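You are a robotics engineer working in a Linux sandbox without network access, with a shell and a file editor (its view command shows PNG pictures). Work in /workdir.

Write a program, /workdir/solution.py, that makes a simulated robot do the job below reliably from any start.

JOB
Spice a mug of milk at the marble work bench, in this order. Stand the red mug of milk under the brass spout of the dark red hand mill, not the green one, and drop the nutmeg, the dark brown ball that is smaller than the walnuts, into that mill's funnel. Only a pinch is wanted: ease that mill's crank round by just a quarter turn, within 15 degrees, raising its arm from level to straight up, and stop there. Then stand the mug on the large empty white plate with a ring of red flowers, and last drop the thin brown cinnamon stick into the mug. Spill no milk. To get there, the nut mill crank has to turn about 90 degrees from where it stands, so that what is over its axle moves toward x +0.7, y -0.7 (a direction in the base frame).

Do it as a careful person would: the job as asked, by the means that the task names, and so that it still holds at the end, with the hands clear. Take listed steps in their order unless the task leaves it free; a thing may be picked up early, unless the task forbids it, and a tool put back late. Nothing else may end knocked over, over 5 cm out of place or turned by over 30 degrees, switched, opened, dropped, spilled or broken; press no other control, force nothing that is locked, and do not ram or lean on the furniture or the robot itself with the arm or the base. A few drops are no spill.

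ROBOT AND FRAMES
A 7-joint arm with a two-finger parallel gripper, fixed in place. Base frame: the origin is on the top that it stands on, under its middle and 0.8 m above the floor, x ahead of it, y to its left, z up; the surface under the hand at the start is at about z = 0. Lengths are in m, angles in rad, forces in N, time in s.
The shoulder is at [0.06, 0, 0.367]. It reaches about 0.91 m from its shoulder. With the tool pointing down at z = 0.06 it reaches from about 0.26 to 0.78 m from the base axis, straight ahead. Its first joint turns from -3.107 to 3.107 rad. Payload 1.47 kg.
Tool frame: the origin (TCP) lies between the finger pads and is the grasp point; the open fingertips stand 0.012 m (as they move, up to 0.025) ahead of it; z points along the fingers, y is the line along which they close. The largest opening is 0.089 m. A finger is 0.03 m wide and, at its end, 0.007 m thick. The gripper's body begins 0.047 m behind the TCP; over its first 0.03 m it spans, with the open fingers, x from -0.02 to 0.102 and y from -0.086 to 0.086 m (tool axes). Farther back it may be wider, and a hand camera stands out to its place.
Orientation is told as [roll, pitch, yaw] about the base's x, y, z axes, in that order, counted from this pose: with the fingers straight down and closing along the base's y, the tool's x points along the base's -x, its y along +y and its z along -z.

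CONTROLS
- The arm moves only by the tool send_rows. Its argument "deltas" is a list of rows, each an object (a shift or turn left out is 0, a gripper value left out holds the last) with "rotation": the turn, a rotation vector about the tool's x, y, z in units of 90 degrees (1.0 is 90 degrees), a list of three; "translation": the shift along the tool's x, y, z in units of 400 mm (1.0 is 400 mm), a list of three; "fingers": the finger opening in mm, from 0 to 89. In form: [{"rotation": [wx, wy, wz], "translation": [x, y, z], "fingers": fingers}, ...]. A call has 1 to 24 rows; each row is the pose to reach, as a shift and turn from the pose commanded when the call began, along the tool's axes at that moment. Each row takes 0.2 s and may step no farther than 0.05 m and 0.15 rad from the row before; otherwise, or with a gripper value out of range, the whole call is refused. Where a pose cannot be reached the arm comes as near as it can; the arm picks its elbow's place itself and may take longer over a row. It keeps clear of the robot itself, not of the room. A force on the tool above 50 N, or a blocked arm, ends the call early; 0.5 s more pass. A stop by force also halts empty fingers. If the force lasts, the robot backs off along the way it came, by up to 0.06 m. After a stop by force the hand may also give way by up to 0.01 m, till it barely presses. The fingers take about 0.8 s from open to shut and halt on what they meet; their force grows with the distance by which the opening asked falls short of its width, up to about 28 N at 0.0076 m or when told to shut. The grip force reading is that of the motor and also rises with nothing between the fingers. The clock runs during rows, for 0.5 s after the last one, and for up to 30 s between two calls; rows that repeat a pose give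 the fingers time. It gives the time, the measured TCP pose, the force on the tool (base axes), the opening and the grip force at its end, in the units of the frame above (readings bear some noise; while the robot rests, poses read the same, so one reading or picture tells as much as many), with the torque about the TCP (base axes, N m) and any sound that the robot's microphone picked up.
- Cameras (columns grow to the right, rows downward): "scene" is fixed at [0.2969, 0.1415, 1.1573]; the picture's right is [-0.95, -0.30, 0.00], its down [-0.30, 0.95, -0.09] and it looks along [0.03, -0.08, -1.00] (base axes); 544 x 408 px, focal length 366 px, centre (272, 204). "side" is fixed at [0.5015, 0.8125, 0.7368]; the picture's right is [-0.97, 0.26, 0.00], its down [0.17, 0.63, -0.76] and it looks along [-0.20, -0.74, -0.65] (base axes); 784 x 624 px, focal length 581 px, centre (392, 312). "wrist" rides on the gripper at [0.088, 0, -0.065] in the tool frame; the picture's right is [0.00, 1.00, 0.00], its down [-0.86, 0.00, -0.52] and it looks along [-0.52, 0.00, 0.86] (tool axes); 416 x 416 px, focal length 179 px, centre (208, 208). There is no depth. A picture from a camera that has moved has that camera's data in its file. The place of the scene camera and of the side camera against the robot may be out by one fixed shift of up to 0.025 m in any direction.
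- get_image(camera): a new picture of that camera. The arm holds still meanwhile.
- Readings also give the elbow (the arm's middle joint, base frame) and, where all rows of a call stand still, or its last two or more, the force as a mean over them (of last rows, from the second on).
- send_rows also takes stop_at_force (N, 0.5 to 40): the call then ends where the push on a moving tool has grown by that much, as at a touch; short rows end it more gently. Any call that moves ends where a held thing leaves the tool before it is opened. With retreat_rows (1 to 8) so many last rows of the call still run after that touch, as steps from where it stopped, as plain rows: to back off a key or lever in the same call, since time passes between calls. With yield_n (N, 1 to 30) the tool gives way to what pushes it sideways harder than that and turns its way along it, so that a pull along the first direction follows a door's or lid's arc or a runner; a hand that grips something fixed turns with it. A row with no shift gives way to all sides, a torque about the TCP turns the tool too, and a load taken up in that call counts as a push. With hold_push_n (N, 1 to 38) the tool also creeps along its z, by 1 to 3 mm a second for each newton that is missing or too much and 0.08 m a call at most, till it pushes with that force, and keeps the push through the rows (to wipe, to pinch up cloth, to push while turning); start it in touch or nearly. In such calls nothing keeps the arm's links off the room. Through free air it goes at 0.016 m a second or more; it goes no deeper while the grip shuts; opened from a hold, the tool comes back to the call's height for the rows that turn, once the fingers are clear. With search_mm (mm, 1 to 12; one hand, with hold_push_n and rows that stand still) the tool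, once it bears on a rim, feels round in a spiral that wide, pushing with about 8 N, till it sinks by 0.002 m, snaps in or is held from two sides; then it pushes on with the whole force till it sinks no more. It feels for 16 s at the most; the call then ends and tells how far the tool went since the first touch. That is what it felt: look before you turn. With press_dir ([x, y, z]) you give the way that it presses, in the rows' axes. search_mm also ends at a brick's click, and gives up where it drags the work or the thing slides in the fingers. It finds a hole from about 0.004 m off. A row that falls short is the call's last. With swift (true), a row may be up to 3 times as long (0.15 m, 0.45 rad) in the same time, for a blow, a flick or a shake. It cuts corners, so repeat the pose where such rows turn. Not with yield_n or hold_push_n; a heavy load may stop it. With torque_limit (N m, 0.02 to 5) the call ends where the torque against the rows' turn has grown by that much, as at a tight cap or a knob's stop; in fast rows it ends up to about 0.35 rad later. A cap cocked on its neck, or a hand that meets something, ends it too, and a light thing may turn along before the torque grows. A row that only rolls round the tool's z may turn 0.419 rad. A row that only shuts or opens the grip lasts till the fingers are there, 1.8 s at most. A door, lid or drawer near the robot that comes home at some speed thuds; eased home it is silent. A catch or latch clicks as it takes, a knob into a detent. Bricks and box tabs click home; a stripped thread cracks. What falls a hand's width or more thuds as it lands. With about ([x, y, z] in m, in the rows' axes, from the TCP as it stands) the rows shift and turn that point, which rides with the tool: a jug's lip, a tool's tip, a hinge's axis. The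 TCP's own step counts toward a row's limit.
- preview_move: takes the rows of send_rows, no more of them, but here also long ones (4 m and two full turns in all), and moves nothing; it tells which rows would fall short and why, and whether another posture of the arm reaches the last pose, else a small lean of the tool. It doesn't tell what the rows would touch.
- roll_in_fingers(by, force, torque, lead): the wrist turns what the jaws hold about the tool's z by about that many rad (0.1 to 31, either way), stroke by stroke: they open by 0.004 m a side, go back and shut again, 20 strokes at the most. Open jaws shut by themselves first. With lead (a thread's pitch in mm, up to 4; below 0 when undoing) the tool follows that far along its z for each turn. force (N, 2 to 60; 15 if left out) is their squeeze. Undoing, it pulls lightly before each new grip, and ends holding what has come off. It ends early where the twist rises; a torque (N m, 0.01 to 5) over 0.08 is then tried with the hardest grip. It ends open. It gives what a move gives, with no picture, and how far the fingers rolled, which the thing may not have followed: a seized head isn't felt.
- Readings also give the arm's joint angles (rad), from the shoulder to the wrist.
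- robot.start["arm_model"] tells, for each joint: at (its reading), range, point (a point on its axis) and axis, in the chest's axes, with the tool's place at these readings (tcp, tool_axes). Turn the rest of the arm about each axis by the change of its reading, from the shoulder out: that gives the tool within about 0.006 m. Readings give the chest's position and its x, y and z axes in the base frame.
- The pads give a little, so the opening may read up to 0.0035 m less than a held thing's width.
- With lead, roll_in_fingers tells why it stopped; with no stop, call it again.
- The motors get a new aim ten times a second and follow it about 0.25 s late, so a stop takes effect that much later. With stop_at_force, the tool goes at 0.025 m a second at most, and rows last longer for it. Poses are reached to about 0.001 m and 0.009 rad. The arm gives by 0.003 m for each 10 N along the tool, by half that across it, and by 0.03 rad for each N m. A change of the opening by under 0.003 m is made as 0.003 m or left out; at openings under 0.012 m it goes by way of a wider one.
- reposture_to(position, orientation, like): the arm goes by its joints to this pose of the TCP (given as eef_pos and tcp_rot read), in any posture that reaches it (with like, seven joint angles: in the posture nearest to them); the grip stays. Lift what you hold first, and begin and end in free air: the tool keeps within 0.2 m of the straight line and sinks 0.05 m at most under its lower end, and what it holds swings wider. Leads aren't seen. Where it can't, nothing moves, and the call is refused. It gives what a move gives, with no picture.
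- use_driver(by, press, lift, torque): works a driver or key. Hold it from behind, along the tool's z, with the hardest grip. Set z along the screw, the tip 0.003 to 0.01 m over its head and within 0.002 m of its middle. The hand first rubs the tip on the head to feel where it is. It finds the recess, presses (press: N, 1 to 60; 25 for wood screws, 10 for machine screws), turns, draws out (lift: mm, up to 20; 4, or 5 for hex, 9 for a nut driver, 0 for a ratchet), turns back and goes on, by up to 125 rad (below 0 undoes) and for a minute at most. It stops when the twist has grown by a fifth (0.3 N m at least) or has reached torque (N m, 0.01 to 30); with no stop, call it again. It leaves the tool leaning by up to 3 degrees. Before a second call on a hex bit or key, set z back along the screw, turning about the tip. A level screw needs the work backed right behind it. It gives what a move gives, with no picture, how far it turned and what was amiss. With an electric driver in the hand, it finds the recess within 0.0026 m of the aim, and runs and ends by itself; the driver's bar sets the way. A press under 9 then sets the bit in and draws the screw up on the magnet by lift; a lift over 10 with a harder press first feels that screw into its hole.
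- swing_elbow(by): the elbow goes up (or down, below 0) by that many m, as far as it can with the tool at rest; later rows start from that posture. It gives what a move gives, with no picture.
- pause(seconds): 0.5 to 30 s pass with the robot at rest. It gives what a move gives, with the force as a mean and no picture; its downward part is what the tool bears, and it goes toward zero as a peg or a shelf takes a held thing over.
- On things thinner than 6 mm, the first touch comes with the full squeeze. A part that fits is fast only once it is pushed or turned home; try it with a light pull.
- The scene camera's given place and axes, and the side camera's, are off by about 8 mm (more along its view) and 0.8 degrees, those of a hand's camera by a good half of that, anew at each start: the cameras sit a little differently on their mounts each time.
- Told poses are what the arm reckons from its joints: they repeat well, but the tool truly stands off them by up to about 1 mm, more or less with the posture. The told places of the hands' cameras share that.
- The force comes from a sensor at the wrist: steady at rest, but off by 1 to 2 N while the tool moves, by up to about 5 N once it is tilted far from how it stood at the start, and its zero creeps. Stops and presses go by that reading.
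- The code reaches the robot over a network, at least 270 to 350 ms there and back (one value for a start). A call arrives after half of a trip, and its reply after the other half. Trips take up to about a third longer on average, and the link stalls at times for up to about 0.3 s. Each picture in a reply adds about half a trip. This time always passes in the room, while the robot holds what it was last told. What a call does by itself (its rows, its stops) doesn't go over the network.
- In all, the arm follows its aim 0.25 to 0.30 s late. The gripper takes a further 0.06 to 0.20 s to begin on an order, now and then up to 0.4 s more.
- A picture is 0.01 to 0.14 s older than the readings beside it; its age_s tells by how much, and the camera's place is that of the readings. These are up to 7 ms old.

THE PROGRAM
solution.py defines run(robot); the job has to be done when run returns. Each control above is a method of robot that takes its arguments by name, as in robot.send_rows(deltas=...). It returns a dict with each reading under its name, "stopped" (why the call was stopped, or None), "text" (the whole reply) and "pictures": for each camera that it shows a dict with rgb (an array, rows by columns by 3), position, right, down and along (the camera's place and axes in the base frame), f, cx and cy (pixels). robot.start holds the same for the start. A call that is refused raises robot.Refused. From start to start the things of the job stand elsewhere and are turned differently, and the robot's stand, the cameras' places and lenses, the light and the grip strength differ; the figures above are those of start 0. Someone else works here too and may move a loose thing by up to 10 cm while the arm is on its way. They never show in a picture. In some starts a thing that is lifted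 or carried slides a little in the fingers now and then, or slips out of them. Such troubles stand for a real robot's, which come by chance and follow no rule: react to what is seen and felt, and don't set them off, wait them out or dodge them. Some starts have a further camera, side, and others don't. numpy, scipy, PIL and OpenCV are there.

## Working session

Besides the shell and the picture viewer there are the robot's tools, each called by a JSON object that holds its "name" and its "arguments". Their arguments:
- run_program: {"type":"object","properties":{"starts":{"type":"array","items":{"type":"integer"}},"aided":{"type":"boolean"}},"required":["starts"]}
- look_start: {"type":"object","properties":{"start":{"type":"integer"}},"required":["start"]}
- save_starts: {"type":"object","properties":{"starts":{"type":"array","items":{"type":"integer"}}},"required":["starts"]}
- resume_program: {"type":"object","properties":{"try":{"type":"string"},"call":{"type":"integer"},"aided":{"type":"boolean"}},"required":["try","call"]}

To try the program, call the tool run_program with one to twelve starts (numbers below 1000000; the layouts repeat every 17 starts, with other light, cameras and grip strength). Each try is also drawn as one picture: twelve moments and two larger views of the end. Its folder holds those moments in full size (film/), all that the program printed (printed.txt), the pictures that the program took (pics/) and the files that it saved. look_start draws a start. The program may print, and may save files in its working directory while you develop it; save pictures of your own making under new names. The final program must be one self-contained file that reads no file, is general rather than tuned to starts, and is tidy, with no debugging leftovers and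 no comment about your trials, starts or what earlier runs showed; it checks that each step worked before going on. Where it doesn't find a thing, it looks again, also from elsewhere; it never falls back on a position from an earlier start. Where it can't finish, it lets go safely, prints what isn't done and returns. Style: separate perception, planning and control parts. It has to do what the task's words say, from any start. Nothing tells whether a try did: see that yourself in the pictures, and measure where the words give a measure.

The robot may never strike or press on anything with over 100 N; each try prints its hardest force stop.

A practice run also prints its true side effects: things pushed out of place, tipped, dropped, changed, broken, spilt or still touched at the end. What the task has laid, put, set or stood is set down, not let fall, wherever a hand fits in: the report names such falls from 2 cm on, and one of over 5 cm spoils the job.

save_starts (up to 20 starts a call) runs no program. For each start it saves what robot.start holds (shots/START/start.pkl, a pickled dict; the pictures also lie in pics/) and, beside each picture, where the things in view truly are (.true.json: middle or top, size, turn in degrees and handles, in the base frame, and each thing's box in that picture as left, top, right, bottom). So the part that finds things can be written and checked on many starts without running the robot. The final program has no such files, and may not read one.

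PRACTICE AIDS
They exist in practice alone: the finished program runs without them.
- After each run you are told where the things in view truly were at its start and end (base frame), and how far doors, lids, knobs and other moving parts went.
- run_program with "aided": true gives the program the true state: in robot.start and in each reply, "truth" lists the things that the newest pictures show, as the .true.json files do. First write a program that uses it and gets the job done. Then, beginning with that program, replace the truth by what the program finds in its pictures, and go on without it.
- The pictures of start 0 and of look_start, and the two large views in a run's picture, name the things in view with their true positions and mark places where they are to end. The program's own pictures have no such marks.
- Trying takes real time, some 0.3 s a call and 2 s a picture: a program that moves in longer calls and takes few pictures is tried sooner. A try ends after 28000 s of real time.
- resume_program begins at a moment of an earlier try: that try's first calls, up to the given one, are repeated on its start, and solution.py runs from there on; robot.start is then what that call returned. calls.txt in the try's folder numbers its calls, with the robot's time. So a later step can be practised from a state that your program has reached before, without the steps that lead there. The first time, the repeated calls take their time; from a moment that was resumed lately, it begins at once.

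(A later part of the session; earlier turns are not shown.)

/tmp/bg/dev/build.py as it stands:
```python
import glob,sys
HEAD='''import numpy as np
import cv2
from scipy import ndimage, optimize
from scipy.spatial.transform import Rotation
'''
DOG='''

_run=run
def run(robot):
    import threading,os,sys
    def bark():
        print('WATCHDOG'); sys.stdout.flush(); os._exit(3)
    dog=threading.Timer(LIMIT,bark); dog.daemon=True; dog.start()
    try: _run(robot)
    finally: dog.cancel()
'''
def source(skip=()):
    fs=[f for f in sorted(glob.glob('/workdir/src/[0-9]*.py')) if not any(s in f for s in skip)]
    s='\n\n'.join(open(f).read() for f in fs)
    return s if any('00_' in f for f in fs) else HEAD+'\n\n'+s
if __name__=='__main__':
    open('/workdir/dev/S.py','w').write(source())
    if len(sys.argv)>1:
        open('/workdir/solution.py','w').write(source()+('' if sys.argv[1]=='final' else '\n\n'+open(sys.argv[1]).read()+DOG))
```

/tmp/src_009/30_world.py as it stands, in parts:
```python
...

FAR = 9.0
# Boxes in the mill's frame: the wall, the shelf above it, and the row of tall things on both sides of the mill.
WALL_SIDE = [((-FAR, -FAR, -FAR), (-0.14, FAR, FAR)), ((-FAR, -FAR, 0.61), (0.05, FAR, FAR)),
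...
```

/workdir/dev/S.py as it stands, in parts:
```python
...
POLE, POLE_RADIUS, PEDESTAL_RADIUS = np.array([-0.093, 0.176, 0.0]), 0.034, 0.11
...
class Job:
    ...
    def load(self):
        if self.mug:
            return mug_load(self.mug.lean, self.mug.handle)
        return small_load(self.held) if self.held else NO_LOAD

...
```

```bash
cd /workdir; cat src/00_head.py src/34_moves.py src/36_winding.py; cat dev/log.py
```

```text
"""Spice a mug of milk: mug under the red mill, nutmeg in, a quarter turn, mug onto the plate, cinnamon in.

The parts, in order: the arm's geometry, perception, planning, control, and the job's steps.
Lengths are in metres and angles in radians, in the robot's base frame.
"""

import itertools
from collections import namedtuple

import cv2
import numpy as np
from scipy import ndimage, optimize, sparse
from scipy.sparse import csgraph
from scipy.spatial.distance import cdist
from scipy.spatial.transform import Rotation, Slerp
# ---------------------------------------------------------------- planning: the movements of the job

YAWS, FINE_YAWS = np.arange(24) * np.pi / 12, np.arange(72) * np.pi / 36
MUG_LEANS, MUG_GRIP_HEIGHT, MUG_GRIP_BACK, MUG_ENTRY_LIFT = (0.78, -1.2, 0.66, -1.4), 0.056, 0.005, 0.014
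CRANK_OPENING = 0.05
SHARES = np.linspace(0, 1, 22)
ARCH = np.sin(np.pi * SHARES).clip(0) ** 0.75
Held = namedtuple("Held", "kind centre axis home")


def plan_look(planner, now, camera, target, distance, tilts=(0.15, 0.45), yaw=None, load=NO_LOAD):
    """Poses from which the hand camera (its place and direction in the tool frame) has a clear sight of a target."""
    place, along = camera
    sight = np.array(beads(place + 0.06 * along, place + (distance - 0.07) * along, 0.013, 10))
    hand = hand_shape(OPEN, load) + [0, 0, 0, 0.025]

    def script(c):
        axes = tool_axes(c[:, 0], c[:, 1] - np.arctan2(-along[0], along[2]))
        position = (target - axes @ (place + distance * along))[:, None]
        return [make_leg(position, axes, hand), make_leg(position, axes, sight, LOOSE + ("handle", "crank", "clutter"))]

    candidates = choices(YAWS, tilts)
    costs = 0.8 * candidates[:, 1] + (0 if yaw is None else 2.5 * np.abs(wrap(candidates[:, 0] - yaw)))
    return planner.search(now, script, candidates, costs)


def survey_aims(planner, mill, now, rows=(0.24, 0.56)):
    """Spots that cover the bench in front of the mill, in one sweep round the robot that starts on the nearer side."""
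    aims = mill.to_base([(u, w + 0.05 * (-1) ** i, 0) for i, u in enumerate(rows) for w in (-0.33, -0.11, 0.11, 0.33)])
    behind = planner.bearing(POLE)
    angles, offset = behind - (behind - planner.bearing(aims)) % (2 * np.pi), aims - planner.kinematics.shoulder
    reach = np.clip(np.hypot(offset[:, 0], offset[:, 1]), 0.27, 0.65)
    aims = (planner.kinematics.shoulder * [1, 1, 0] + reach[:, None] * heading(angles))[np.argsort(angles)]
    here = planner.bearing(planner.kinematics.pose(now)[0])
    return aims if here - angles.min() < angles.max() - here else aims[::-1]


def mug_grip(foot, yaw):
    return foot + MUG_GRIP_HEIGHT * UP - MUG_GRIP_BACK * heading(yaw)


def mug_load(lean, handle):
    """Spheres in the tool frame round the held mug; `handle` is its handle's direction, counted from the tool's yaw."""
    rings = ((0.010, 0.026, 0.013), (0.036, 0.018, 0.024), (0.066, 0.029, 0.014))
    spheres = np.array([[*p, size] for z, radius, size in rings for p in hoop([0, 0, z], radius, 2, 10)]
                       + [[r, 0, z, 0.0135] for r, z in HANDLE_CURVE[1:4]])
    spheres[:, :3] = (spheres[:, :3] @ turn(2, handle).T - mug_grip(np.zeros(3), 0.0)) @ tool_axes(0.0, lean)
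    return spheres


def mug_place_on(world, plate):
    """Where the mug is to stand: in the middle of the plate, or as near to it as leaves room round the mug."""
    places = np.vstack([hoop(plate.position + PLATE_FLOOR * UP, r) for r in (0, 0.006, 0.012, 0.018)])
    room = world.distance(places[:, None] + np.outer([0.04, 0.07], UP), LOOSE + ("handle", "bench", "clutter")).min(1)
    return places[np.argmax(np.minimum(room, MUG_RADIUS + 0.025) - 0.1 * np.linalg.norm(places - places[0], axis=1))]


def under_spout(world, foot):
    return np.linalg.norm((foot - world.mill.to_base(SPOUT))[..., :2], axis=-1) < 0.075


def mug_approach(foot, yaw, lean, skip):
    axes, grip = tool_axes(yaw, lean), mug_grip(foot, yaw)
    return make_leg(between(grip - 0.09 * axes[..., 2] + 0.004 * UP, grip, 4), axes, hand_shape(OPEN), skip)


def standing_room(planner, foot, yaw, lean):
    """Whether the held mug can be stood at a place, and the open hand be drawn back from it."""
    back = mug_approach(foot[None], np.array([yaw]), lean, ("mug", "handle"))
    base = np.column_stack([np.vstack([hoop(foot + 0.012 * UP, r) for r in (0.012, 0.032)]), np.full(48, 0.012)])
    return min(planner.gap(placed(back.hand, back.positions, back.axes), back.skip).min(), planner.gap(base, back.skip)) > 0


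def plan_mug_grasp(planner, now, mug, goal, leans=MUG_LEANS):
    """Ways to take the mug by its sides from which it can be carried upright to the goal. Their choice is (yaw, lean)."""
    for lean in leans:
        candidates = choices(FINE_YAWS, [lean])
        clear = np.abs(np.cos(candidates[:, 0] - mug.yaw))
        candidates, clear = candidates[clear > 0.6], clear[clear > 0.6]
        grasps = unlike(planner.search(now, lambda c: [mug_approach(mug.position, c[:, 0], lean, ["mug"])], candidates,
                                       4 * np.maximum(0.8 - clear, 0)), 0.3)[:40]
        carries = plan_mug_carry(planner, np.array([g.postures[-1] for g in grasps]), [g.cost for g in grasps],
                                 lean, [mug.yaw - g.choice[0] for g in grasps], mug.position[2], goal) if grasps else []
        if carries:
            return [grasps[i] for i in dict.fromkeys(int(c.choice[0]) for c in carries)]
    return []


def way_round(angle, long):
    return wrap(angle) - 2 * np.pi * long * np.sign(wrap(angle))


def sweep_round(planner, a, b, yaws, bulge, long_sweep, long_twist):
    """Level ways round the robot from the points a to the points b, and the tool's yaws along them."""
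    centre, first = planner.kinematics.shoulder * [1, 1, 0], planner.bearing(a)
    sweep = way_round(planner.bearing(b) - first, long_sweep)
    swing = sweep + way_round(yaws[1] - yaws[0] - sweep, long_twist)
    near, far = [np.linalg.norm((p - centre)[:, :2], axis=1, keepdims=True) for p in (a, b)]
    radius = near + (far - near) * SHARES + bulge[:, None] * ARCH
    return centre + radius[..., None] * heading(first[:, None] + sweep[:, None] * SHARES), yaws[0][:, None] + swing[:, None] * SHARES


def carry_choices(planner, postures, costs, goal, arrivals, rises):
    """Candidates (start, rise, bulge, long sweep, long twist, then the arrival's choice, yaw first) and their costs."""
    position, axes = planner.kinematics.pose(postures)
    ends = {}
    for plan in arrivals:
        own = plan.cost - np.linalg.norm((plan.postures[0] - postures[0]) * JOINT_WEIGHTS)
        ends[tuple(plan.choice)] = min(own, ends.get(tuple(plan.choice), np.inf))
    sweep = planner.bearing(goal) - planner.bearing(position)
    c = choices(range(len(ends)), range(len(postures)), rises, (0, 0.05, -0.05, 0.12), (0, 1)[:1 + int(np.abs(wrap(sweep)).max() > 2)], (0, 1))
    end, i = c[:, :2].T.astype(int)
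    c = np.column_stack([c[:, 1:], np.array(list(ends))[end]])
    twist = way_round(c[:, 5] - tool_angles(axes)[0][i] - sweep[i], c[:, 4])
    return c, (np.array(costs)[i] + np.array(list(ends.values()))[end] + 0.4 * np.abs(twist) + 20 * c[:, 1]
               + 8 * np.abs(c[:, 2]) + planner.random.uniform(0, 1.2, len(c)))


def plan_mug_carry(planner, postures, costs, lean, handles, floor, goal):
    """Low, level ways for the held mug. Legs: out and up, across, down, in to the goal, and the empty hand's way back."""
    hands, skip = np.array([hand_shape(0.076, mug_load(lean, handle)) for handle in handles]), ("mug", "handle")
    position, axes = planner.kinematics.pose(postures)
    yaws = tool_angles(axes)[0]

    def slide(place, yaw, style):
        """The level way in under the spout: along the fingers, long or short, or along the spout itself."""
        ways = np.array([0.09 * heading(yaw), 0.065 * heading(yaw), -0.065 * heading(planner.world.mill.yaw + 0 * yaw)])
        return ways[style.astype(int), np.arange(len(yaw))] * under_spout(planner.world, place)[..., None]

    def arrival(yaw, style, loaded):
        over, back = mug_grip(goal, yaw) + MUG_ENTRY_LIFT * UP, mug_approach(goal, yaw, lean, skip)
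        return [make_leg(between(over - slide(goal, yaw, style), over, 4), tool_axes(yaw, lean), loaded, skip + ("plate",)),
                back._replace(positions=back.positions[:, ::-1])]

    def script(c):
        i, (lift, bulge, long_sweep, long_twist, yaw, style) = c[:, 0].astype(int), c[:, 1:].T
        raised = position[i] + np.maximum(floor + MUG_GRIP_HEIGHT + MUG_ENTRY_LIFT - position[i, 2:], 0) * UP
        out, (way_in, way_back) = raised - slide(position[i], yaws[i], style), arrival(yaw, style, hands[i])
        across, turning = sweep_round(planner, out, way_in.positions[:, 0], (yaws[i], yaw), bulge, long_sweep, long_twist)
        across[..., 2] = MUG_GRIP_HEIGHT + max(floor, goal[2]) + lift[:, None]
        leave = np.concatenate([between(raised, out, 4), between(out, across[:, 0], 4)[:, 1:]], 1)
        return [make_leg(leave, tool_axes(yaws[i], lean), hands[i], skip + ("plate",)),
                make_leg(across, tool_axes(turning, lean), hands[i], skip),
                make_leg(between(across[:, -1], way_in.positions[:, 0], 4), tool_axes(yaw, lean), hands[i], skip + ("plate",)),
                way_in, way_back]

    ends = choices(FINE_YAWS, range(3))
    arrivals = planner.search(postures[0], lambda c: arrival(*c.T, hands[0, :-3]), ends, 0.3 * ends[:, 1], enough=np.inf)
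    if not arrivals:
        return []
    candidates, costs = carry_choices(planner, postures, costs, goal, arrivals, (0.036, 0.06, 0.1, 0.14))
    return planner.search(postures[0], script, candidates, costs, postures[candidates[:, 0].astype(int)], rounds=12)


def slender(kind):
    return kind.length > 2 * kind.width


def pick_opening(kind):
    return kind.width + (0.024 if slender(kind) else 0.03)


def pinch_opening(kind):
    return kind.width + (-0.0045 if slender(kind) else 0.002)


def pick_pose(kind, thing, axes):
    """The TCP's place at which the pads straddle a small thing with their lowest corner just above what it lies on."""
    down = -axes[..., 2, :]
    corner = 0.015 * np.abs(down[..., 0]) + (pick_opening(kind) / 2 + 0.007) * np.abs(down[..., 1])
    beyond = (kind.width / 2 - 0.0018 - corner) / down[..., 2]
    to_low_corner = 0.008 * slender(kind) * np.clip(down[..., :1] / 0.15, -1, 1) * axes[..., 0] * [1, 1, 0]
    return thing.position + (beyond - tip_reach(kind.width))[..., None] * axes[..., 2] - to_low_corner


def hold_of(kind, thing, position, axes):
    """How a small thing sits in the tool frame once the fingers have centred it."""
    along = heading(thing.yaw) @ axes * [1, 0, 1] if slender(kind) else np.array([1.0, 0, 0])
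    return Held(kind, (thing.position - position) @ axes * [1, 0, 1], along / np.linalg.norm(along), thing)


def wrist_flipped(q):
    """Whether the wrist is bent backward. It can't be brought over to the other side with a thing in the hand."""
    return q[5] < 0


def same_wrist_first(plans, now):
    return sorted(plans, key=lambda plan: wrist_flipped(plan.postures[0]) != wrist_flipped(now))


def plan_pick(planner, now, kind, thing, spot=None):
    """Ways to pinch a small thing across its width; if there are any, only those from which it can go on to a spot.

    The second leg runs from a pose with a good sight of the thing down to it.
    """
    def script(c):
        axes = tool_axes(thing.yaw + c[:, 0] + c[:, 1], c[:, 2], c[:, 3])
        grip = pick_pose(kind, thing, axes)
        way = between(grip - 0.10 * axes[..., 2], grip, 5)
        return [make_leg(way[:, :1], axes, hand_shape(OPEN)), make_leg(way, axes, hand_shape(pick_opening(kind)), [kind])]

    askew = (0, 0.2, -0.2, 0.4, -0.4, 0.55, -0.55) if slender(kind) else np.arange(-5, 7) * np.pi / 12
    candidates = choices((0, np.pi), askew, (0, 0.15, -0.15, 0.3, -0.3, 0.45, -0.45), (0, 0.08, -0.08))
    costs = np.abs(candidates[:, 1:]) @ ([4.0, 8.0, 25.0] if slender(kind) else [1.2, 5.0, 12.0])
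    found = unlike(planner.search(now, script, candidates, costs + planner.random.uniform(0, 0.5, len(costs)), enough=150), 0.35)
    sides = [[plan for plan in found if wrist_flipped(plan.postures[0]) == flipped] for flipped in (False, True)]
    for picks in [side[i:i + 8] for side in sides for i in range(0, min(len(side), 24), 8) if spot is not None]:
        holds = [hold_of(kind, thing, p.legs[1].positions[-1], p.legs[1].axes[-1]) for p in picks]
        onward = plan_delivery(planner, np.array([p.postures[0] for p in picks]), [p.cost for p in picks], holds, spot)
        if onward:
            return [picks[i] for i in dict.fromkeys(int(plan.choice[0]) for plan in onward)]
    return found


def small_load(held):
    half = (held.kind.length - held.kind.width) / 2 * held.axis
    return np.array(beads(held.centre - half, held.centre + half, held.kind.width / 2 + 0.002, 7))


def drop_legs(kind, spot, yaw, lean, centres, hand):
    """Down until the held thing's middle is at the spot, and back up with the fingers a little open."""
    axes = tool_axes(yaw, lean)
    position = spot - (axes @ centres[..., None])[..., 0]
    way = between(position + 0.075 * UP - 0.02 * axes[..., 2], position, 4)
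    return [make_leg(way, axes, hand, [kind]), make_leg(way[:, ::-1], axes, hand_shape(kind.width + 0.016), [kind])]


def drop_costs(kind, yaw, lean, along):
    """A slender thing has to go into a mouth with one end well down."""
    slope = np.abs(np.sum(tool_axes(yaw, lean)[..., 2, :] * along, -1))
    return 0.7 * np.abs(lean) + (np.where(slope > 0.7, 6 * np.abs(slope - 0.83), np.inf) + 0.7 * (lean > 0) if slender(kind) else 0)


def drop_choices(kind):
    return choices(YAWS, np.arange(-1.35, 1.1, 0.15) if slender(kind) else (0, 0.25, -0.25, 0.5, -0.5))


def plan_drop(planner, now, held, spot):
    """Ways to lower the held thing to a spot in the mouth of a vessel, in whatever posture suits that best."""
    candidates, hand = drop_choices(held.kind), hand_shape(held.kind.width, small_load(held))
    plans = planner.search(now, lambda c: drop_legs(held.kind, spot, *c.T, held.centre, hand), candidates,
                           drop_costs(held.kind, *candidates.T, held.axis), enough=40)
    return same_wrist_first(plans, now)


def plan_delivery(planner, postures, costs, holds, spot):
    """Ways to carry a small thing from the given postures to a spot in a mouth. Legs: across, down, and back up."""
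    kind, (position, axes) = holds[0].kind, planner.kinematics.pose(postures)
    yaws, leans, sides = tool_angles(axes)
    hands = np.array([hand_shape(kind.width, small_load(held)) for held in holds])
    centres, alongs = np.array([held.centre for held in holds]), np.array([held.axis for held in holds])

    def script(c):
        i, (hump, bulge, long_sweep, long_twist, yaw, lean) = c[:, 0].astype(int), c[:, 1:].T
        down, up = drop_legs(kind, spot, yaw, lean, centres[i], hands[i])
        a, b = position[i], down.positions[:, 0]
        across, turning = sweep_round(planner, a, b, (yaws[i], yaw), bulge, long_sweep, long_twist)
        across[..., 2] = a[:, 2:] + (b - a)[:, 2:] * SHARES + hump[:, None] * ARCH
        tilting = leans[i, None] + (lean - leans[i])[:, None] * SHARES, sides[i, None] * (1 - SHARES)
        return [make_leg(across, tool_axes(turning, *tilting), hands[i], [kind]), down, up]

    ends = drop_choices(kind)
    ends = ends[np.isfinite(drop_costs(kind, *ends.T, alongs[:, None]).min(0) if slender(kind) else ends[:, 0])]
    arrivals = planner.search(postures[0], lambda c: drop_legs(kind, spot, *c.T, centres[0], hand_shape(kind.width)),
                              ends, np.zeros(len(ends)), enough=np.inf)
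    if not arrivals:
        return []
    candidates, costs = carry_choices(planner, postures, costs, spot, arrivals, (0, 0.05, 0.11))
    i = candidates[:, 0].astype(int)
    return planner.search(postures[0], script, candidates, costs + drop_costs(kind, *candidates[:, 5:].T, alongs[i]), postures[i], rounds=12)


def plan_crank(planner, now, mill, start, end):
    """Ways to pinch the crank's knob and lead it along its circle. Legs: in, round, and out."""
    angles = np.linspace(start, end, 13)

    def script(c):
        side, skew, first, last = c.T[..., None]
        rise = angles + first + (last - first) * angles / (np.pi / 2)
        along = -np.stack([np.cos(rise) * np.cos(skew), np.sin(skew) + 0 * rise, np.sin(rise) * np.cos(skew)], -1)
        closing = side[..., None] * np.stack([np.sin(rise), 0 * rise, -np.cos(rise)], -1)
        axes = mill.axes @ np.stack([np.cross(closing, along), closing, along], -1)
        way = mill.to_base(knob_centre(angles) + [0, 0.003, 0] - 0.008 * along)
        ends = [between(way[:, k] - 0.085 * axes[:, k, :, 2], way[:, k], 4) for k in (0, -1)]
        return [make_leg(ends[0], axes[:, 0], hand_shape(CRANK_OPENING), ["crank"]), make_leg(way, axes, hand_shape(0.022), ["crank"]),
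                make_leg(ends[1][:, ::-1], axes[:, -1], hand_shape(CRANK_OPENING), ["crank"])]

    candidates = choices((1, -1), (0, 0.2, -0.1), (0.5, 0.3, 0.7, 0.9), (-0.13, -0.35, -0.55, 0.1))
    return planner.search(now, script, candidates, np.abs(candidates[:, 1:] - [0, 0.5, -0.13]) @ [4.0, 2.0, 2.0])
# ---------------------------------------------------------------- planning: a winding way for the mug where there is little room

TIGHT_LEANS, TIGHT_SHIFT, TREE_STEP = (0.64, 0.72, 0.58), 0.008, 0.02
# The poses of the upright mug's grip are kept as (bearing, yaw counted from the bearing, distance from the shoulder, height).
POLAR_LOW, POLAR_HIGH, POLAR_SCALE = np.array([[-np.pi, -np.pi, 0.25, 0.09], [np.pi, np.pi, 0.55, 0.22], [0.35, 0.13, 1, 1]])


def to_polar(planner, postures):
    positions, axes = planner.kinematics.pose(postures)
    bearings, offsets = planner.bearing(positions), positions - planner.kinematics.shoulder
    return np.column_stack([bearings, tool_angles(axes)[0] - bearings, np.hypot(offsets[:, 0], offsets[:, 1]), positions[:, 2]])


def from_polar(planner, poses, lean):
    places = planner.kinematics.shoulder * [1, 1, 0] + poses[:, 2:3] * heading(poses[:, 0]) + poses[:, 3:] * UP
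    return places, tool_axes(poses[:, 0] + poses[:, 1], lean)


def polar_offset(a, b):
    return np.concatenate([wrap(b[..., :2] - a[..., :2]), b[..., 2:] - a[..., 2:]], -1) * POLAR_SCALE


def grow_trees(planner, postures, hands, lean, ends):
    """Grow a random tree of poses from each posture to its own end pose. Yields (index, poses, last posture)."""
    poses, roots, parents, random = to_polar(planner, postures), np.arange(len(ends)), np.full(len(ends), -1), planner.random
    for _ in range(250):
        chosen, kind = random.integers(len(ends), size=200), random.random((200, 1))
        own = [np.flatnonzero(roots == root) for root in chosen]
        nearby = poses[[random.choice(nodes) for nodes in own]] + random.normal(0, 0.03, (200, 4)) / POLAR_SCALE
        nearby[:, 3] = np.clip(nearby[:, 3], poses[chosen, 3], POLAR_HIGH[3])
        aims = np.where(kind < 0.15, ends[chosen], np.where(kind < 0.4, random.uniform(POLAR_LOW, POLAR_HIGH, (200, 4)), nearby))
        tips = np.array([nodes[np.argmin(np.linalg.norm(polar_offset(poses[nodes], aim), axis=1) * random.uniform(1, 1.5, len(nodes)))]
                         for nodes, aim in zip(own, aims)])
        for _ in range(10):
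            offset, hand = polar_offset(poses[tips], aims), hands[roots[tips]]
            new = poses[tips] + offset / POLAR_SCALE / np.maximum(1, np.linalg.norm(offset, axis=1, keepdims=True) / TREE_STEP)
            place, axes = from_polar(planner, new, lean)
            q, fine = planner.step(postures[tips], place, axes)
            gone, left = [np.linalg.norm(polar_offset(new, p[roots[tips]]), axis=1) for p in (poses, ends)]
            room = np.minimum(planner.arm_gap(q, hand), planner.gap(placed(hand, place, axes), ("bench", "mug", "handle")))
            fine &= (room > np.minimum(0.002 + 0.025 * np.minimum(gone, left), 0.012)) & (np.abs(offset).max(1) > 1e-6)
            added = len(poses) + np.arange(fine.sum())
            poses, postures = np.vstack([poses, new[fine]]), np.vstack([postures, q[fine]])
            roots, parents = np.append(roots, roots[tips[fine]]), np.append(parents, tips[fine])
            for tip in added[left[fine] < 1e-6]:
                yield roots[tip], poses[ancestry(parents, tip)], postures[tip]
            tips, aims = added, aims[fine]
            if not len(tips):
                break


def lifting_legs(planner, foot, yaw, lean):
    """In to the mug with the open hand, and up with the mug. Run backward, they stand it down."""
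    skip = ("mug", "handle", "plate")
    approach = mug_approach(foot, yaw, lean, skip)
    grip, rise = approach.positions[:, -1], MUG_ENTRY_LIFT if under_spout(planner.world, foot) else 0.036
    return [approach, make_leg(between(grip, grip + rise * UP, 3), tool_axes(yaw, lean), hand_shape(0.076), skip)]


def plan_liftings(planner, foot, yaws, lean):
    """Ways to lift the mug from a place, in all sorts of postures, the roomiest first."""
    approach = mug_approach(foot, yaws, lean, ("mug", "handle", "plate"))
    free = np.flatnonzero(planner.gap(placed(approach.hand, approach.positions, approach.axes), approach.skip).min(1) > 0)
    if not len(free):
        return []
    tries = planner.random.choice(free, 1500)
    seeds = planner.random.uniform([-2.8, -1.2, -2.6, 1.5, -2.8, -1.3, -2.8], [2.8, 1.3, 2.6, 2.9, 2.8, 2.2, 2.8], (len(tries), 7))
    q, reached = planner.kinematics.solve(seeds, approach.positions[tries, 0], approach.axes[tries, 0], 25)
    return unlike(planner.search(None, lambda c: lifting_legs(planner, foot, c[:, 0], lean), choices(yaws[tries[reached]], [lean]),
                                 np.zeros(reached.sum()), q[reached], enough=np.inf, rounds=30), 0.4)


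def plan_winding(planner, mug, goal):
    """Ways to take the mug and lead it to the goal, grown from the cramped end. Legs: in to the mug, and its way."""
    inward, plans = under_spout(planner.world, goal), []
    goal = goal + inward * TIGHT_SHIFT * heading(planner.world.mill.yaw)
    for lean in TIGHT_LEANS:
        takes = plan_liftings(planner, mug.position, FINE_YAWS[np.abs(np.cos(FINE_YAWS - mug.yaw)) > 0.6], lean)
        puts = takes and plan_liftings(planner, goal, FINE_YAWS, lean)
        if not puts:
            continue
        pairs = [(takes[i], puts[j]) for i, j in planner.random.integers([min(len(takes), 24), min(len(puts), 24)], size=(30, 2))]
        hands = np.array([hand_shape(0.076, mug_load(lean, mug.yaw - take.choice[0])) for take, _ in pairs])
        take_q, put_q = np.array([[plan.postures[-1] for plan in pair] for pair in pairs]).swapaxes(0, 1)
        roots, ends = (put_q, take_q) if inward else (take_q, put_q)
        for i, poses, q in itertools.islice(grow_trees(planner, roots, hands, lean, to_polar(planner, ends)), 12):
            take, put = pairs[i]
            far = lifting_legs(planner, mug.position if inward else goal, (take if inward else put).choice[:1], lean)
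            back = [leg._replace(positions=leg.positions[:, ::-1]) for leg in far[::-1]]
            for drawn_back in planner.search(None, lambda _: back, np.zeros((1, 1)), np.zeros(1), q[None]):
                way = Leg(*from_polar(planner, poses[::-1] if inward else poses, lean), hands[i], ())
                plans.append(Plan(0.1 * len(poses) + 20 * poses[:, 3].mean() + drawn_back.cost + (put if inward else take).cost,
                                  take.choice, [take.legs[0], way], drawn_back.postures[::-1] if inward else take.postures))
        if plans:
            break
    return sorted(plans, key=lambda plan: plan.cost)
import pickle,time,sys
LIMIT=2400
_job_run=run
def run(robot):
    L={'pics':[],'calls':[],'plans':[]}; t0=time.time()
    class Spy:
        start=robot.start; Refused=robot.Refused
        def __getattr__(s,name):
            def f(**k):
                where=[fr.f_code.co_name for fr,_ in __import__('traceback').walk_stack(None)][:9]
                try: r=getattr(robot,name)(**k)
                except robot.Refused as e:
                    L['calls'].append(dict(name=name,args=k,refused=str(e),where=where)); raise
                L['calls'].append(dict(name=name,args=k,where=where,wall=time.time()-t0,reply={a:b for a,b in r.items() if a!='pictures'}))
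                if r.get('t',0)>470: print('TIME CAP'); raise KeyboardInterrupt
                return r
            return f
    global mug_sag
    real_sag=mug_sag; sags=[]
    def mug_sag(v,f): sags.append(real_sag(v,f)); return sags[-1]
    view=Eyes.view; init=Job.__init__
    def spy_view(s,picture,q,opening,load):
        L['pics'].append(dict(picture=picture,q=q,width=opening,load=load,call=len(L['calls'])-1,things={called(k):tuple(v) for k,v in L['job'].world.things.items()})); return view(s,picture,q,opening,load)
    def spy_init(s,r): init(s,r); L['job']=s
    Eyes.view=spy_view; Job.__init__=spy_init
    try: _job_run(Spy())
    except KeyboardInterrupt: pass
    finally:
        job=L.pop('job'); L.update(start=dict(robot.start),error=job.eyes.error,mill=job.world.mill and (job.world.mill.origin,job.world.mill.yaw),relief=job.world.relief,things={called(k):tuple(v) for k,v in job.world.things.items()})
        pickle.dump(L,open('log.pkl','wb')); print('sags',[round(1000*x) for x in sags]); print('wall',round(time.time()-t0),'calls',len(L['calls']),'pics',len(L['pics']))
```

```bash
cd /workdir; export OMP_NUM_THREADS=1 OPENBLAS_NUM_THREADS=1
python3 - <<'E'
import pickle,glob
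zs=[]
for f in sorted(glob.glob('shots/*/start.pkl')):
    s=pickle.load(open(f,'rb')); zs.append(round(s['pictures']['scene']['position'][2],2))
print(zs)
E
grep -n "POLE" src/*.py | head; sed -n 1,40p src/10_arm.py
```

```text
[np.float64(1.16), np.float64(1.16), np.float64(1.16), np.float64(1.22), np.float64(0.63), np.float64(1.26), np.float64(1.29), np.float64(1.14), np.float64(1.2), np.float64(1.28), np.float64(1.15), np.float64(1.31), np.float64(1.18), np.float64(1.1), np.float64(1.15), np.float64(1.26), np.float64(1.24)]
src/10_arm.py:151:POLE, POLE_RADIUS, PEDESTAL_RADIUS = np.array([-0.093, 0.176, 0.0]), 0.034, 0.11
src/20_view.py:141:    posts = beads([0.06, 0, 0.12], [0.06, 0, 0.26], 0.06, 4) + beads(POLE + 0.1 * UP, POLE + UP, POLE_RADIUS, 30)
src/30_world.py:60:        out = np.minimum(np.hypot(*(points - POLE)[:, :2].T) - POLE_RADIUS, 0.1)
src/32_planner.py:60:        return np.abs(round_base - self.bearing(POLE) + np.pi) > np.pi
src/34_moves.py:30:    behind = planner.bearing(POLE)
# ---------------------------------------------------------------- the arm's geometry

DOWN = np.diag([-1.0, 1.0, -1.0])
UP = np.array([0.0, 0.0, 1.0])
OPEN = 0.0888
NO_LOAD = np.zeros((0, 4))


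def turn(axis, angle):
    """Rotation matrices about a coordinate axis (0, 1, 2), for any array of angles."""
    angle = np.asarray(angle, float)
    i, j = (axis + 1) % 3, (axis + 2) % 3
    m = np.zeros(angle.shape + (3, 3))
    m[..., axis, axis] = 1
    m[..., i, i] = m[..., j, j] = np.cos(angle)
    m[..., j, i] = np.sin(angle)
    m[..., i, j] = -m[..., j, i]
    return m


def heading(angle):
    angle = np.asarray(angle, float)
    return np.stack([np.cos(angle), np.sin(angle), 0 * angle], -1)


def wrap(angle):
    return (angle + np.pi) % (2 * np.pi) - np.pi


def tool_axes(yaw, lean=0.0, side=0.0):
    """Fingers down, leaning toward `yaw` (camera underneath for lean > 0) and then along their closing line."""
    return turn(2, yaw) @ turn(0, side) @ turn(1, -np.asarray(lean, float)) @ DOWN


def tool_angles(axes):
    """The yaw, lean and side lean that give these axes."""
    yaw, side, back = Rotation.from_matrix(axes @ DOWN).as_euler("ZXY").T
    return yaw, -back, side
```

```bash
cd /workdir; export OMP_NUM_THREADS=1 OPENBLAS_NUM_THREADS=1
python3 - <<'E'
import pickle,glob,numpy as np
for f in sorted(glob.glob('shots/*/start.pkl')):
    s=pickle.load(open(f,'rb')); print(f,{k:np.round(p['position'],2).tolist() for k,p in s['pictures'].items() if k!='wrist'})
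E
```

```text
shots/0/start.pkl {'scene': [0.3, 0.14, 1.16], 'side': [0.5, 0.81, 0.74]}
shots/1/start.pkl {'scene': [0.21, -0.2, 1.16], 'side': [0.94, 0.35, 0.97]}
shots/10/start.pkl {'scene': [0.71, 0.07, 1.16], 'side': [0.57, 0.93, 1.18]}
shots/11/start.pkl {'scene': [0.19, 0.23, 1.22], 'side': [1.03, 0.41, 1.08]}
shots/12/start.pkl {'scene': [-0.2, 0.81, 0.63], 'side': [0.08, -0.57, 0.92]}
shots/13/start.pkl {'scene': [0.34, 0.15, 1.26], 'side': [1.08, 0.41, 0.96]}
shots/14/start.pkl {'scene': [0.42, 0.24, 1.29], 'side': [0.96, 0.85, 1.27]}
shots/15/start.pkl {'scene': [0.28, -0.23, 1.14], 'side': [0.91, 0.43, 0.96]}
shots/16/start.pkl {'scene': [0.26, -0.04, 1.2], 'side': [1.02, -0.02, 0.86]}
shots/2/start.pkl {'scene': [-0.14, -0.28, 1.28], 'side': [-0.41, -0.72, 0.92]}
shots/3/start.pkl {'scene': [0.18, -0.08, 1.15], 'side': [0.84, 0.46, 0.95]}
shots/4/start.pkl {'scene': [0.36, 0.19, 1.31], 'side': [0.94, 0.86, 0.85]}
shots/5/start.pkl {'scene': [0.76, 0.3, 1.18], 'side': [0.16, 0.81, 0.91]}
shots/6/start.pkl {'scene': [0.6, -0.19, 1.1], 'side': [-0.31, -0.87, 0.87]}
shots/7/start.pkl {'scene': [0.44, 0.25, 1.15], 'side': [-0.07, -0.41, 0.97]}
shots/8/start.pkl {'scene': [0.34, 0.1, 1.26], 'side': [0.86, 0.51, 1.05]}
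shots/9/start.pkl {'scene': [0.27, 0.16, 1.24], 'side': [0.67, 0.75, 1.04]}
```

```bash
cd /workdir; export OMP_NUM_THREADS=1 OPENBLAS_NUM_THREADS=1
python3 - <<'E'
p='src/30_world.py'; s=open(p).read()
s=s.replace('FAR = 9.0\n','FAR, HEADROOM = 9.0, 1.0\n')
s=s.replace("        out = np.minimum(np.hypot(*(points - POLE)[:, :2].T) - POLE_RADIUS, 0.1)\n","        out = np.minimum(np.hypot(*(points - POLE)[:, :2].T) - POLE_RADIUS, np.minimum(HEADROOM - points[:, 2], 0.1))\n")
open(p,'w').write(s)
E
python3 dev/build.py; timeout 200 python3 /tmp/r1.py 2>&1 | tail -15; timeout 330 python3 dev/dry.py 0 1 3 4 5 6 7 8 9 10 11 12 13 14 15 16 2>&1 | tail -40
```

```text
plate Thing(position=array([-0.193,  0.293,  0.   ]), yaw=np.float64(-1.1868238913561442))
nutmeg Thing(position=array([-0.18 , -0.229,  0.009]), yaw=np.float64(2.2863813201125716))
cinnamon stick Thing(position=array([-0.177, -0.412,  0.005]), yaw=np.float64(2.5656340004316642))
mill [ 0.42 -0.1   0.  ] -3.141592653589793
[ 0.313 -0.1    0.   ]
0.00013351953029632567 0.2205 0.283
3 len 3.8 minroom 0.044 z 0.15 0.67 t 1.0
6 len 6.8 minroom 0.020 z 0.13 0.86 t 4.0
5 len 6.3 minroom 0.024 z 0.18 0.51 t 5.7
5 len 3.8 minroom 0.022 z 0.13 0.27 t 3.7
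3 len 5.2 minroom 0.021 z 0.14 0.41 t 5.3
4 len 6.3 minroom 0.026 z 0.19 0.43 t 3.4
4 len 5.4 minroom 0.023 z 0.18 0.87 t 6.8
3 len 2.8 minroom 0.011 z 0.13 0.35 t 0.3
6 len 6.7 minroom 0.022 z 0.16 0.78 t 4.1
== 0 None The job is done.
   wall 9 sim 217 calls 222 ['mug tilt45u', 'nut tilt17u', 'cra tilt50u', 'mug tilt45u', 'cin tilt26u'] {'plan_look': 0.5, 'route': 0.3, 'plan_mug_carry': 4.5, 'plan_mug_grasp': 2.5, 'plan_delivery': 2.1, 'plan_pick': 1.5, 'plan_crank': 0.2}
== 1 None The job is done.
   wall 9 sim 231 calls 234 ['mug tilt45u', 'nut tilt9u', 'cra tilt62u', 'mug tilt45u', 'cin tilt0u'] {'plan_look': 0.5, 'route': 0.3, 'plan_mug_carry': 4.4, 'plan_mug_grasp': 2.6, 'plan_delivery': 2.1, 'plan_pick': 1.4, 'plan_crank': 0.3}
== 3 None The job is done.
   wall 8 sim 220 calls 227 ['mug tilt45u', 'nut tilt0u', 'cra tilt50u', 'mug tilt45u', 'cin tilt26u'] {'plan_look': 0.5, 'route': 0.3, 'plan_mug_carry': 4.1, 'plan_mug_grasp': 2.3, 'plan_delivery': 2.2, 'plan_pick': 1.5, 'plan_crank': 0.3}
== 4 None The job is done.
   wall 8 sim 244 calls 254 ['mug tilt45u', 'nut tilt26u', 'cra tilt50u', 'mug tilt45u', 'cin tilt9u'] {'plan_look': 0.5, 'route': 0.3, 'plan_mug_carry': 3.8, 'plan_mug_grasp': 2.2, 'plan_delivery': 1.9, 'plan_pick': 1.3, 'plan_crank': 0.3}
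== 5 None The job is done.
   wall 8 sim 225 calls 236 ['mug tilt45u', 'nut tilt9u', 'cra tilt50u', 'mug tilt45u', 'cin tilt26u'] {'plan_look': 0.5, 'route': 0.2, 'plan_mug_carry': 4.1, 'plan_mug_grasp': 2.3, 'plan_delivery': 2.2, 'plan_pick': 1.4, 'plan_crank': 0.3}
== 6 None The job is done.
   wall 8 sim 225 calls 219 ['mug tilt45u', 'nut tilt0u', 'cra tilt61t', 'mug tilt45u', 'cin tilt0u'] {'plan_look': 0.5, 'route': 0.2, 'plan_mug_carry': 3.6, 'plan_mug_grasp': 2.1, 'plan_delivery': 2.3, 'plan_pick': 1.4, 'plan_crank': 0.2}
== 7 None The job is done.
   wall 9 sim 221 calls 219 ['mug tilt45u', 'nut tilt26t', 'cra tilt62u', 'mug tilt45u', 'cin tilt26u'] {'plan_look': 0.5, 'route': 0.3, 'plan_mug_carry': 4.1, 'plan_mug_grasp': 2.3, 'plan_delivery': 2.3, 'plan_pick': 1.7, 'plan_crank': 0.2}
== 8 None The job is done.
   wall 8 sim 223 calls 227 ['mug tilt45u', 'nut tilt0u', 'cra tilt50u', 'mug tilt45u', 'cin tilt9u'] {'plan_look': 0.6, 'route': 0.1, 'plan_mug_carry': 4.3, 'plan_mug_grasp': 2.4, 'plan_delivery': 2.0, 'plan_pick': 1.4, 'plan_crank': 0.3}
== 9 None The job is done.
   wall 9 sim 231 calls 240 ['mug tilt45u', 'nut tilt10t', 'cra tilt62u', 'mug tilt45u', 'cin tilt26u'] {'plan_look': 0.5, 'route': 0.1, 'plan_mug_carry': 4.2, 'plan_mug_grasp': 2.3, 'plan_delivery': 2.3, 'plan_pick': 1.7, 'plan_crank': 0.3}
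== 10 None The job is done.
   wall 9 sim 207 calls 220 ['mug tilt45u', 'nut tilt17u', 'cra tilt50u', 'mug tilt45u', 'cin tilt17u'] {'plan_look': 0.5, 'route': 0.2, 'plan_mug_carry': 4.5, 'plan_mug_grasp': 2.6, 'plan_delivery': 2.3, 'plan_pick': 1.6, 'plan_crank': 0.2}
== 11 None The job is done.
   wall 8 sim 229 calls 239 ['mug tilt45u', 'nut tilt17u', 'cra tilt50u', 'mug tilt45u', 'cin tilt0t'] {'plan_look': 0.5, 'route': 0.3, 'plan_mug_carry': 3.8, 'plan_mug_grasp': 2.0, 'plan_delivery': 2.1, 'plan_pick': 1.4, 'plan_crank': 0.3}
== 12 None The job is done.
   wall 10 sim 243 calls 248 ['mug tilt45u', 'nut tilt26u', 'cra tilt50t', 'mug tilt45u', 'cin tilt0u'] {'plan_look': 0.5, 'route': 2.3, 'plan_mug_carry': 4.0, 'plan_mug_grasp': 2.1, 'plan_delivery': 2.1, 'plan_pick': 1.5, 'plan_crank': 0.2}
== 13 None The job is done.
   wall 9 sim 230 calls 235 ['mug tilt45u', 'nut tilt10t', 'cra tilt62u', 'mug tilt45u', 'cin tilt26u'] {'plan_look': 0.6, 'route': 0.2, 'plan_mug_carry': 4.3, 'plan_mug_grasp': 2.4, 'plan_delivery': 2.3, 'plan_pick': 1.7, 'plan_crank': 0.2}
== 14 None The job is done.
   wall 8 sim 247 calls 262 ['mug tilt45u', 'nut tilt9t', 'cra tilt62u', 'mug tilt45u', 'cin tilt26u'] {'plan_look': 0.5, 'route': 0.2, 'plan_mug_carry': 3.9, 'plan_mug_grasp': 2.2, 'plan_delivery': 2.1, 'plan_pick': 1.5, 'plan_crank': 0.2}
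== 15 None The job is done.
   wall 9 sim 229 calls 234 ['mug tilt45u', 'nut tilt17u', 'cra tilt62u', 'mug tilt45u', 'cin tilt9u'] {'plan_look': 0.5, 'route': 0.2, 'plan_mug_carry': 4.0, 'plan_mug_grasp': 2.2, 'plan_delivery': 2.5, 'plan_pick': 1.7, 'plan_crank': 0.3}
== 16 None The job is done.
   wall 9 sim 241 calls 249 ['mug tilt45u', 'nut tilt17u', 'cra tilt62u', 'mug tilt45u', 'cin tilt26u'] {'plan_look': 0.6, 'route': 0.2, 'plan_mug_carry': 4.4, 'plan_mug_grasp': 2.5, 'plan_delivery': 2.1, 'plan_pick': 1.4, 'plan_crank': 0.3}
```

```bash
cd /workdir; sed -i "s/>470/>680/" dev/log.py; grep -n LIMIT dev/*.py | head; cat dev/build.py
```

```text
dev/S.py:1628:MUG_LEAST_WIDTH, MUG_SAG_LIMIT = 0.066, 0.013
dev/S.py:1825:            if hangs and sag < MUG_SAG_LIMIT:
dev/build.py:14:    dog=threading.Timer(LIMIT,bark); dog.daemon=True; dog.start()
dev/exp2.py:2:LIMIT=420
dev/log.py:2:LIMIT=2400
import glob,sys
HEAD='''import numpy as np
import cv2
from scipy import ndimage, optimize
from scipy.spatial.transform import Rotation
'''
DOG='''

_run=run
def run(robot):
    import threading,os,sys
    def bark():
        print('WATCHDOG'); sys.stdout.flush(); os._exit(3)
    dog=threading.Timer(LIMIT,bark); dog.daemon=True; dog.start()
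    try: _run(robot)
    finally: dog.cancel()
'''
def source(skip=()):
    fs=[f for f in sorted(glob.glob('/workdir/src/[0-9]*.py')) if not any(s in f for s in skip)]
    s='\n\n'.join(open(f).read() for f in fs)
    return s if any('00_' in f for f in fs) else HEAD+'\n\n'+s
if __name__=='__main__':
    open('/workdir/dev/S.py','w').write(source())
    if len(sys.argv)>1:
        open('/workdir/solution.py','w').write(source()+('' if sys.argv[1]=='final' else '\n\n'+open(sys.argv[1]).read()+DOG))
```

```bash
cd /workdir; sed -i "s/^LIMIT=2400/LIMIT=2900/" dev/log.py; python3 dev/build.py dev/log.py; python3 -c "import ast;ast.parse(open('solution.py').read())"; rm -rf /tmp/src_011; cp -r src /tmp/src_011
```

```text
(no output)
```

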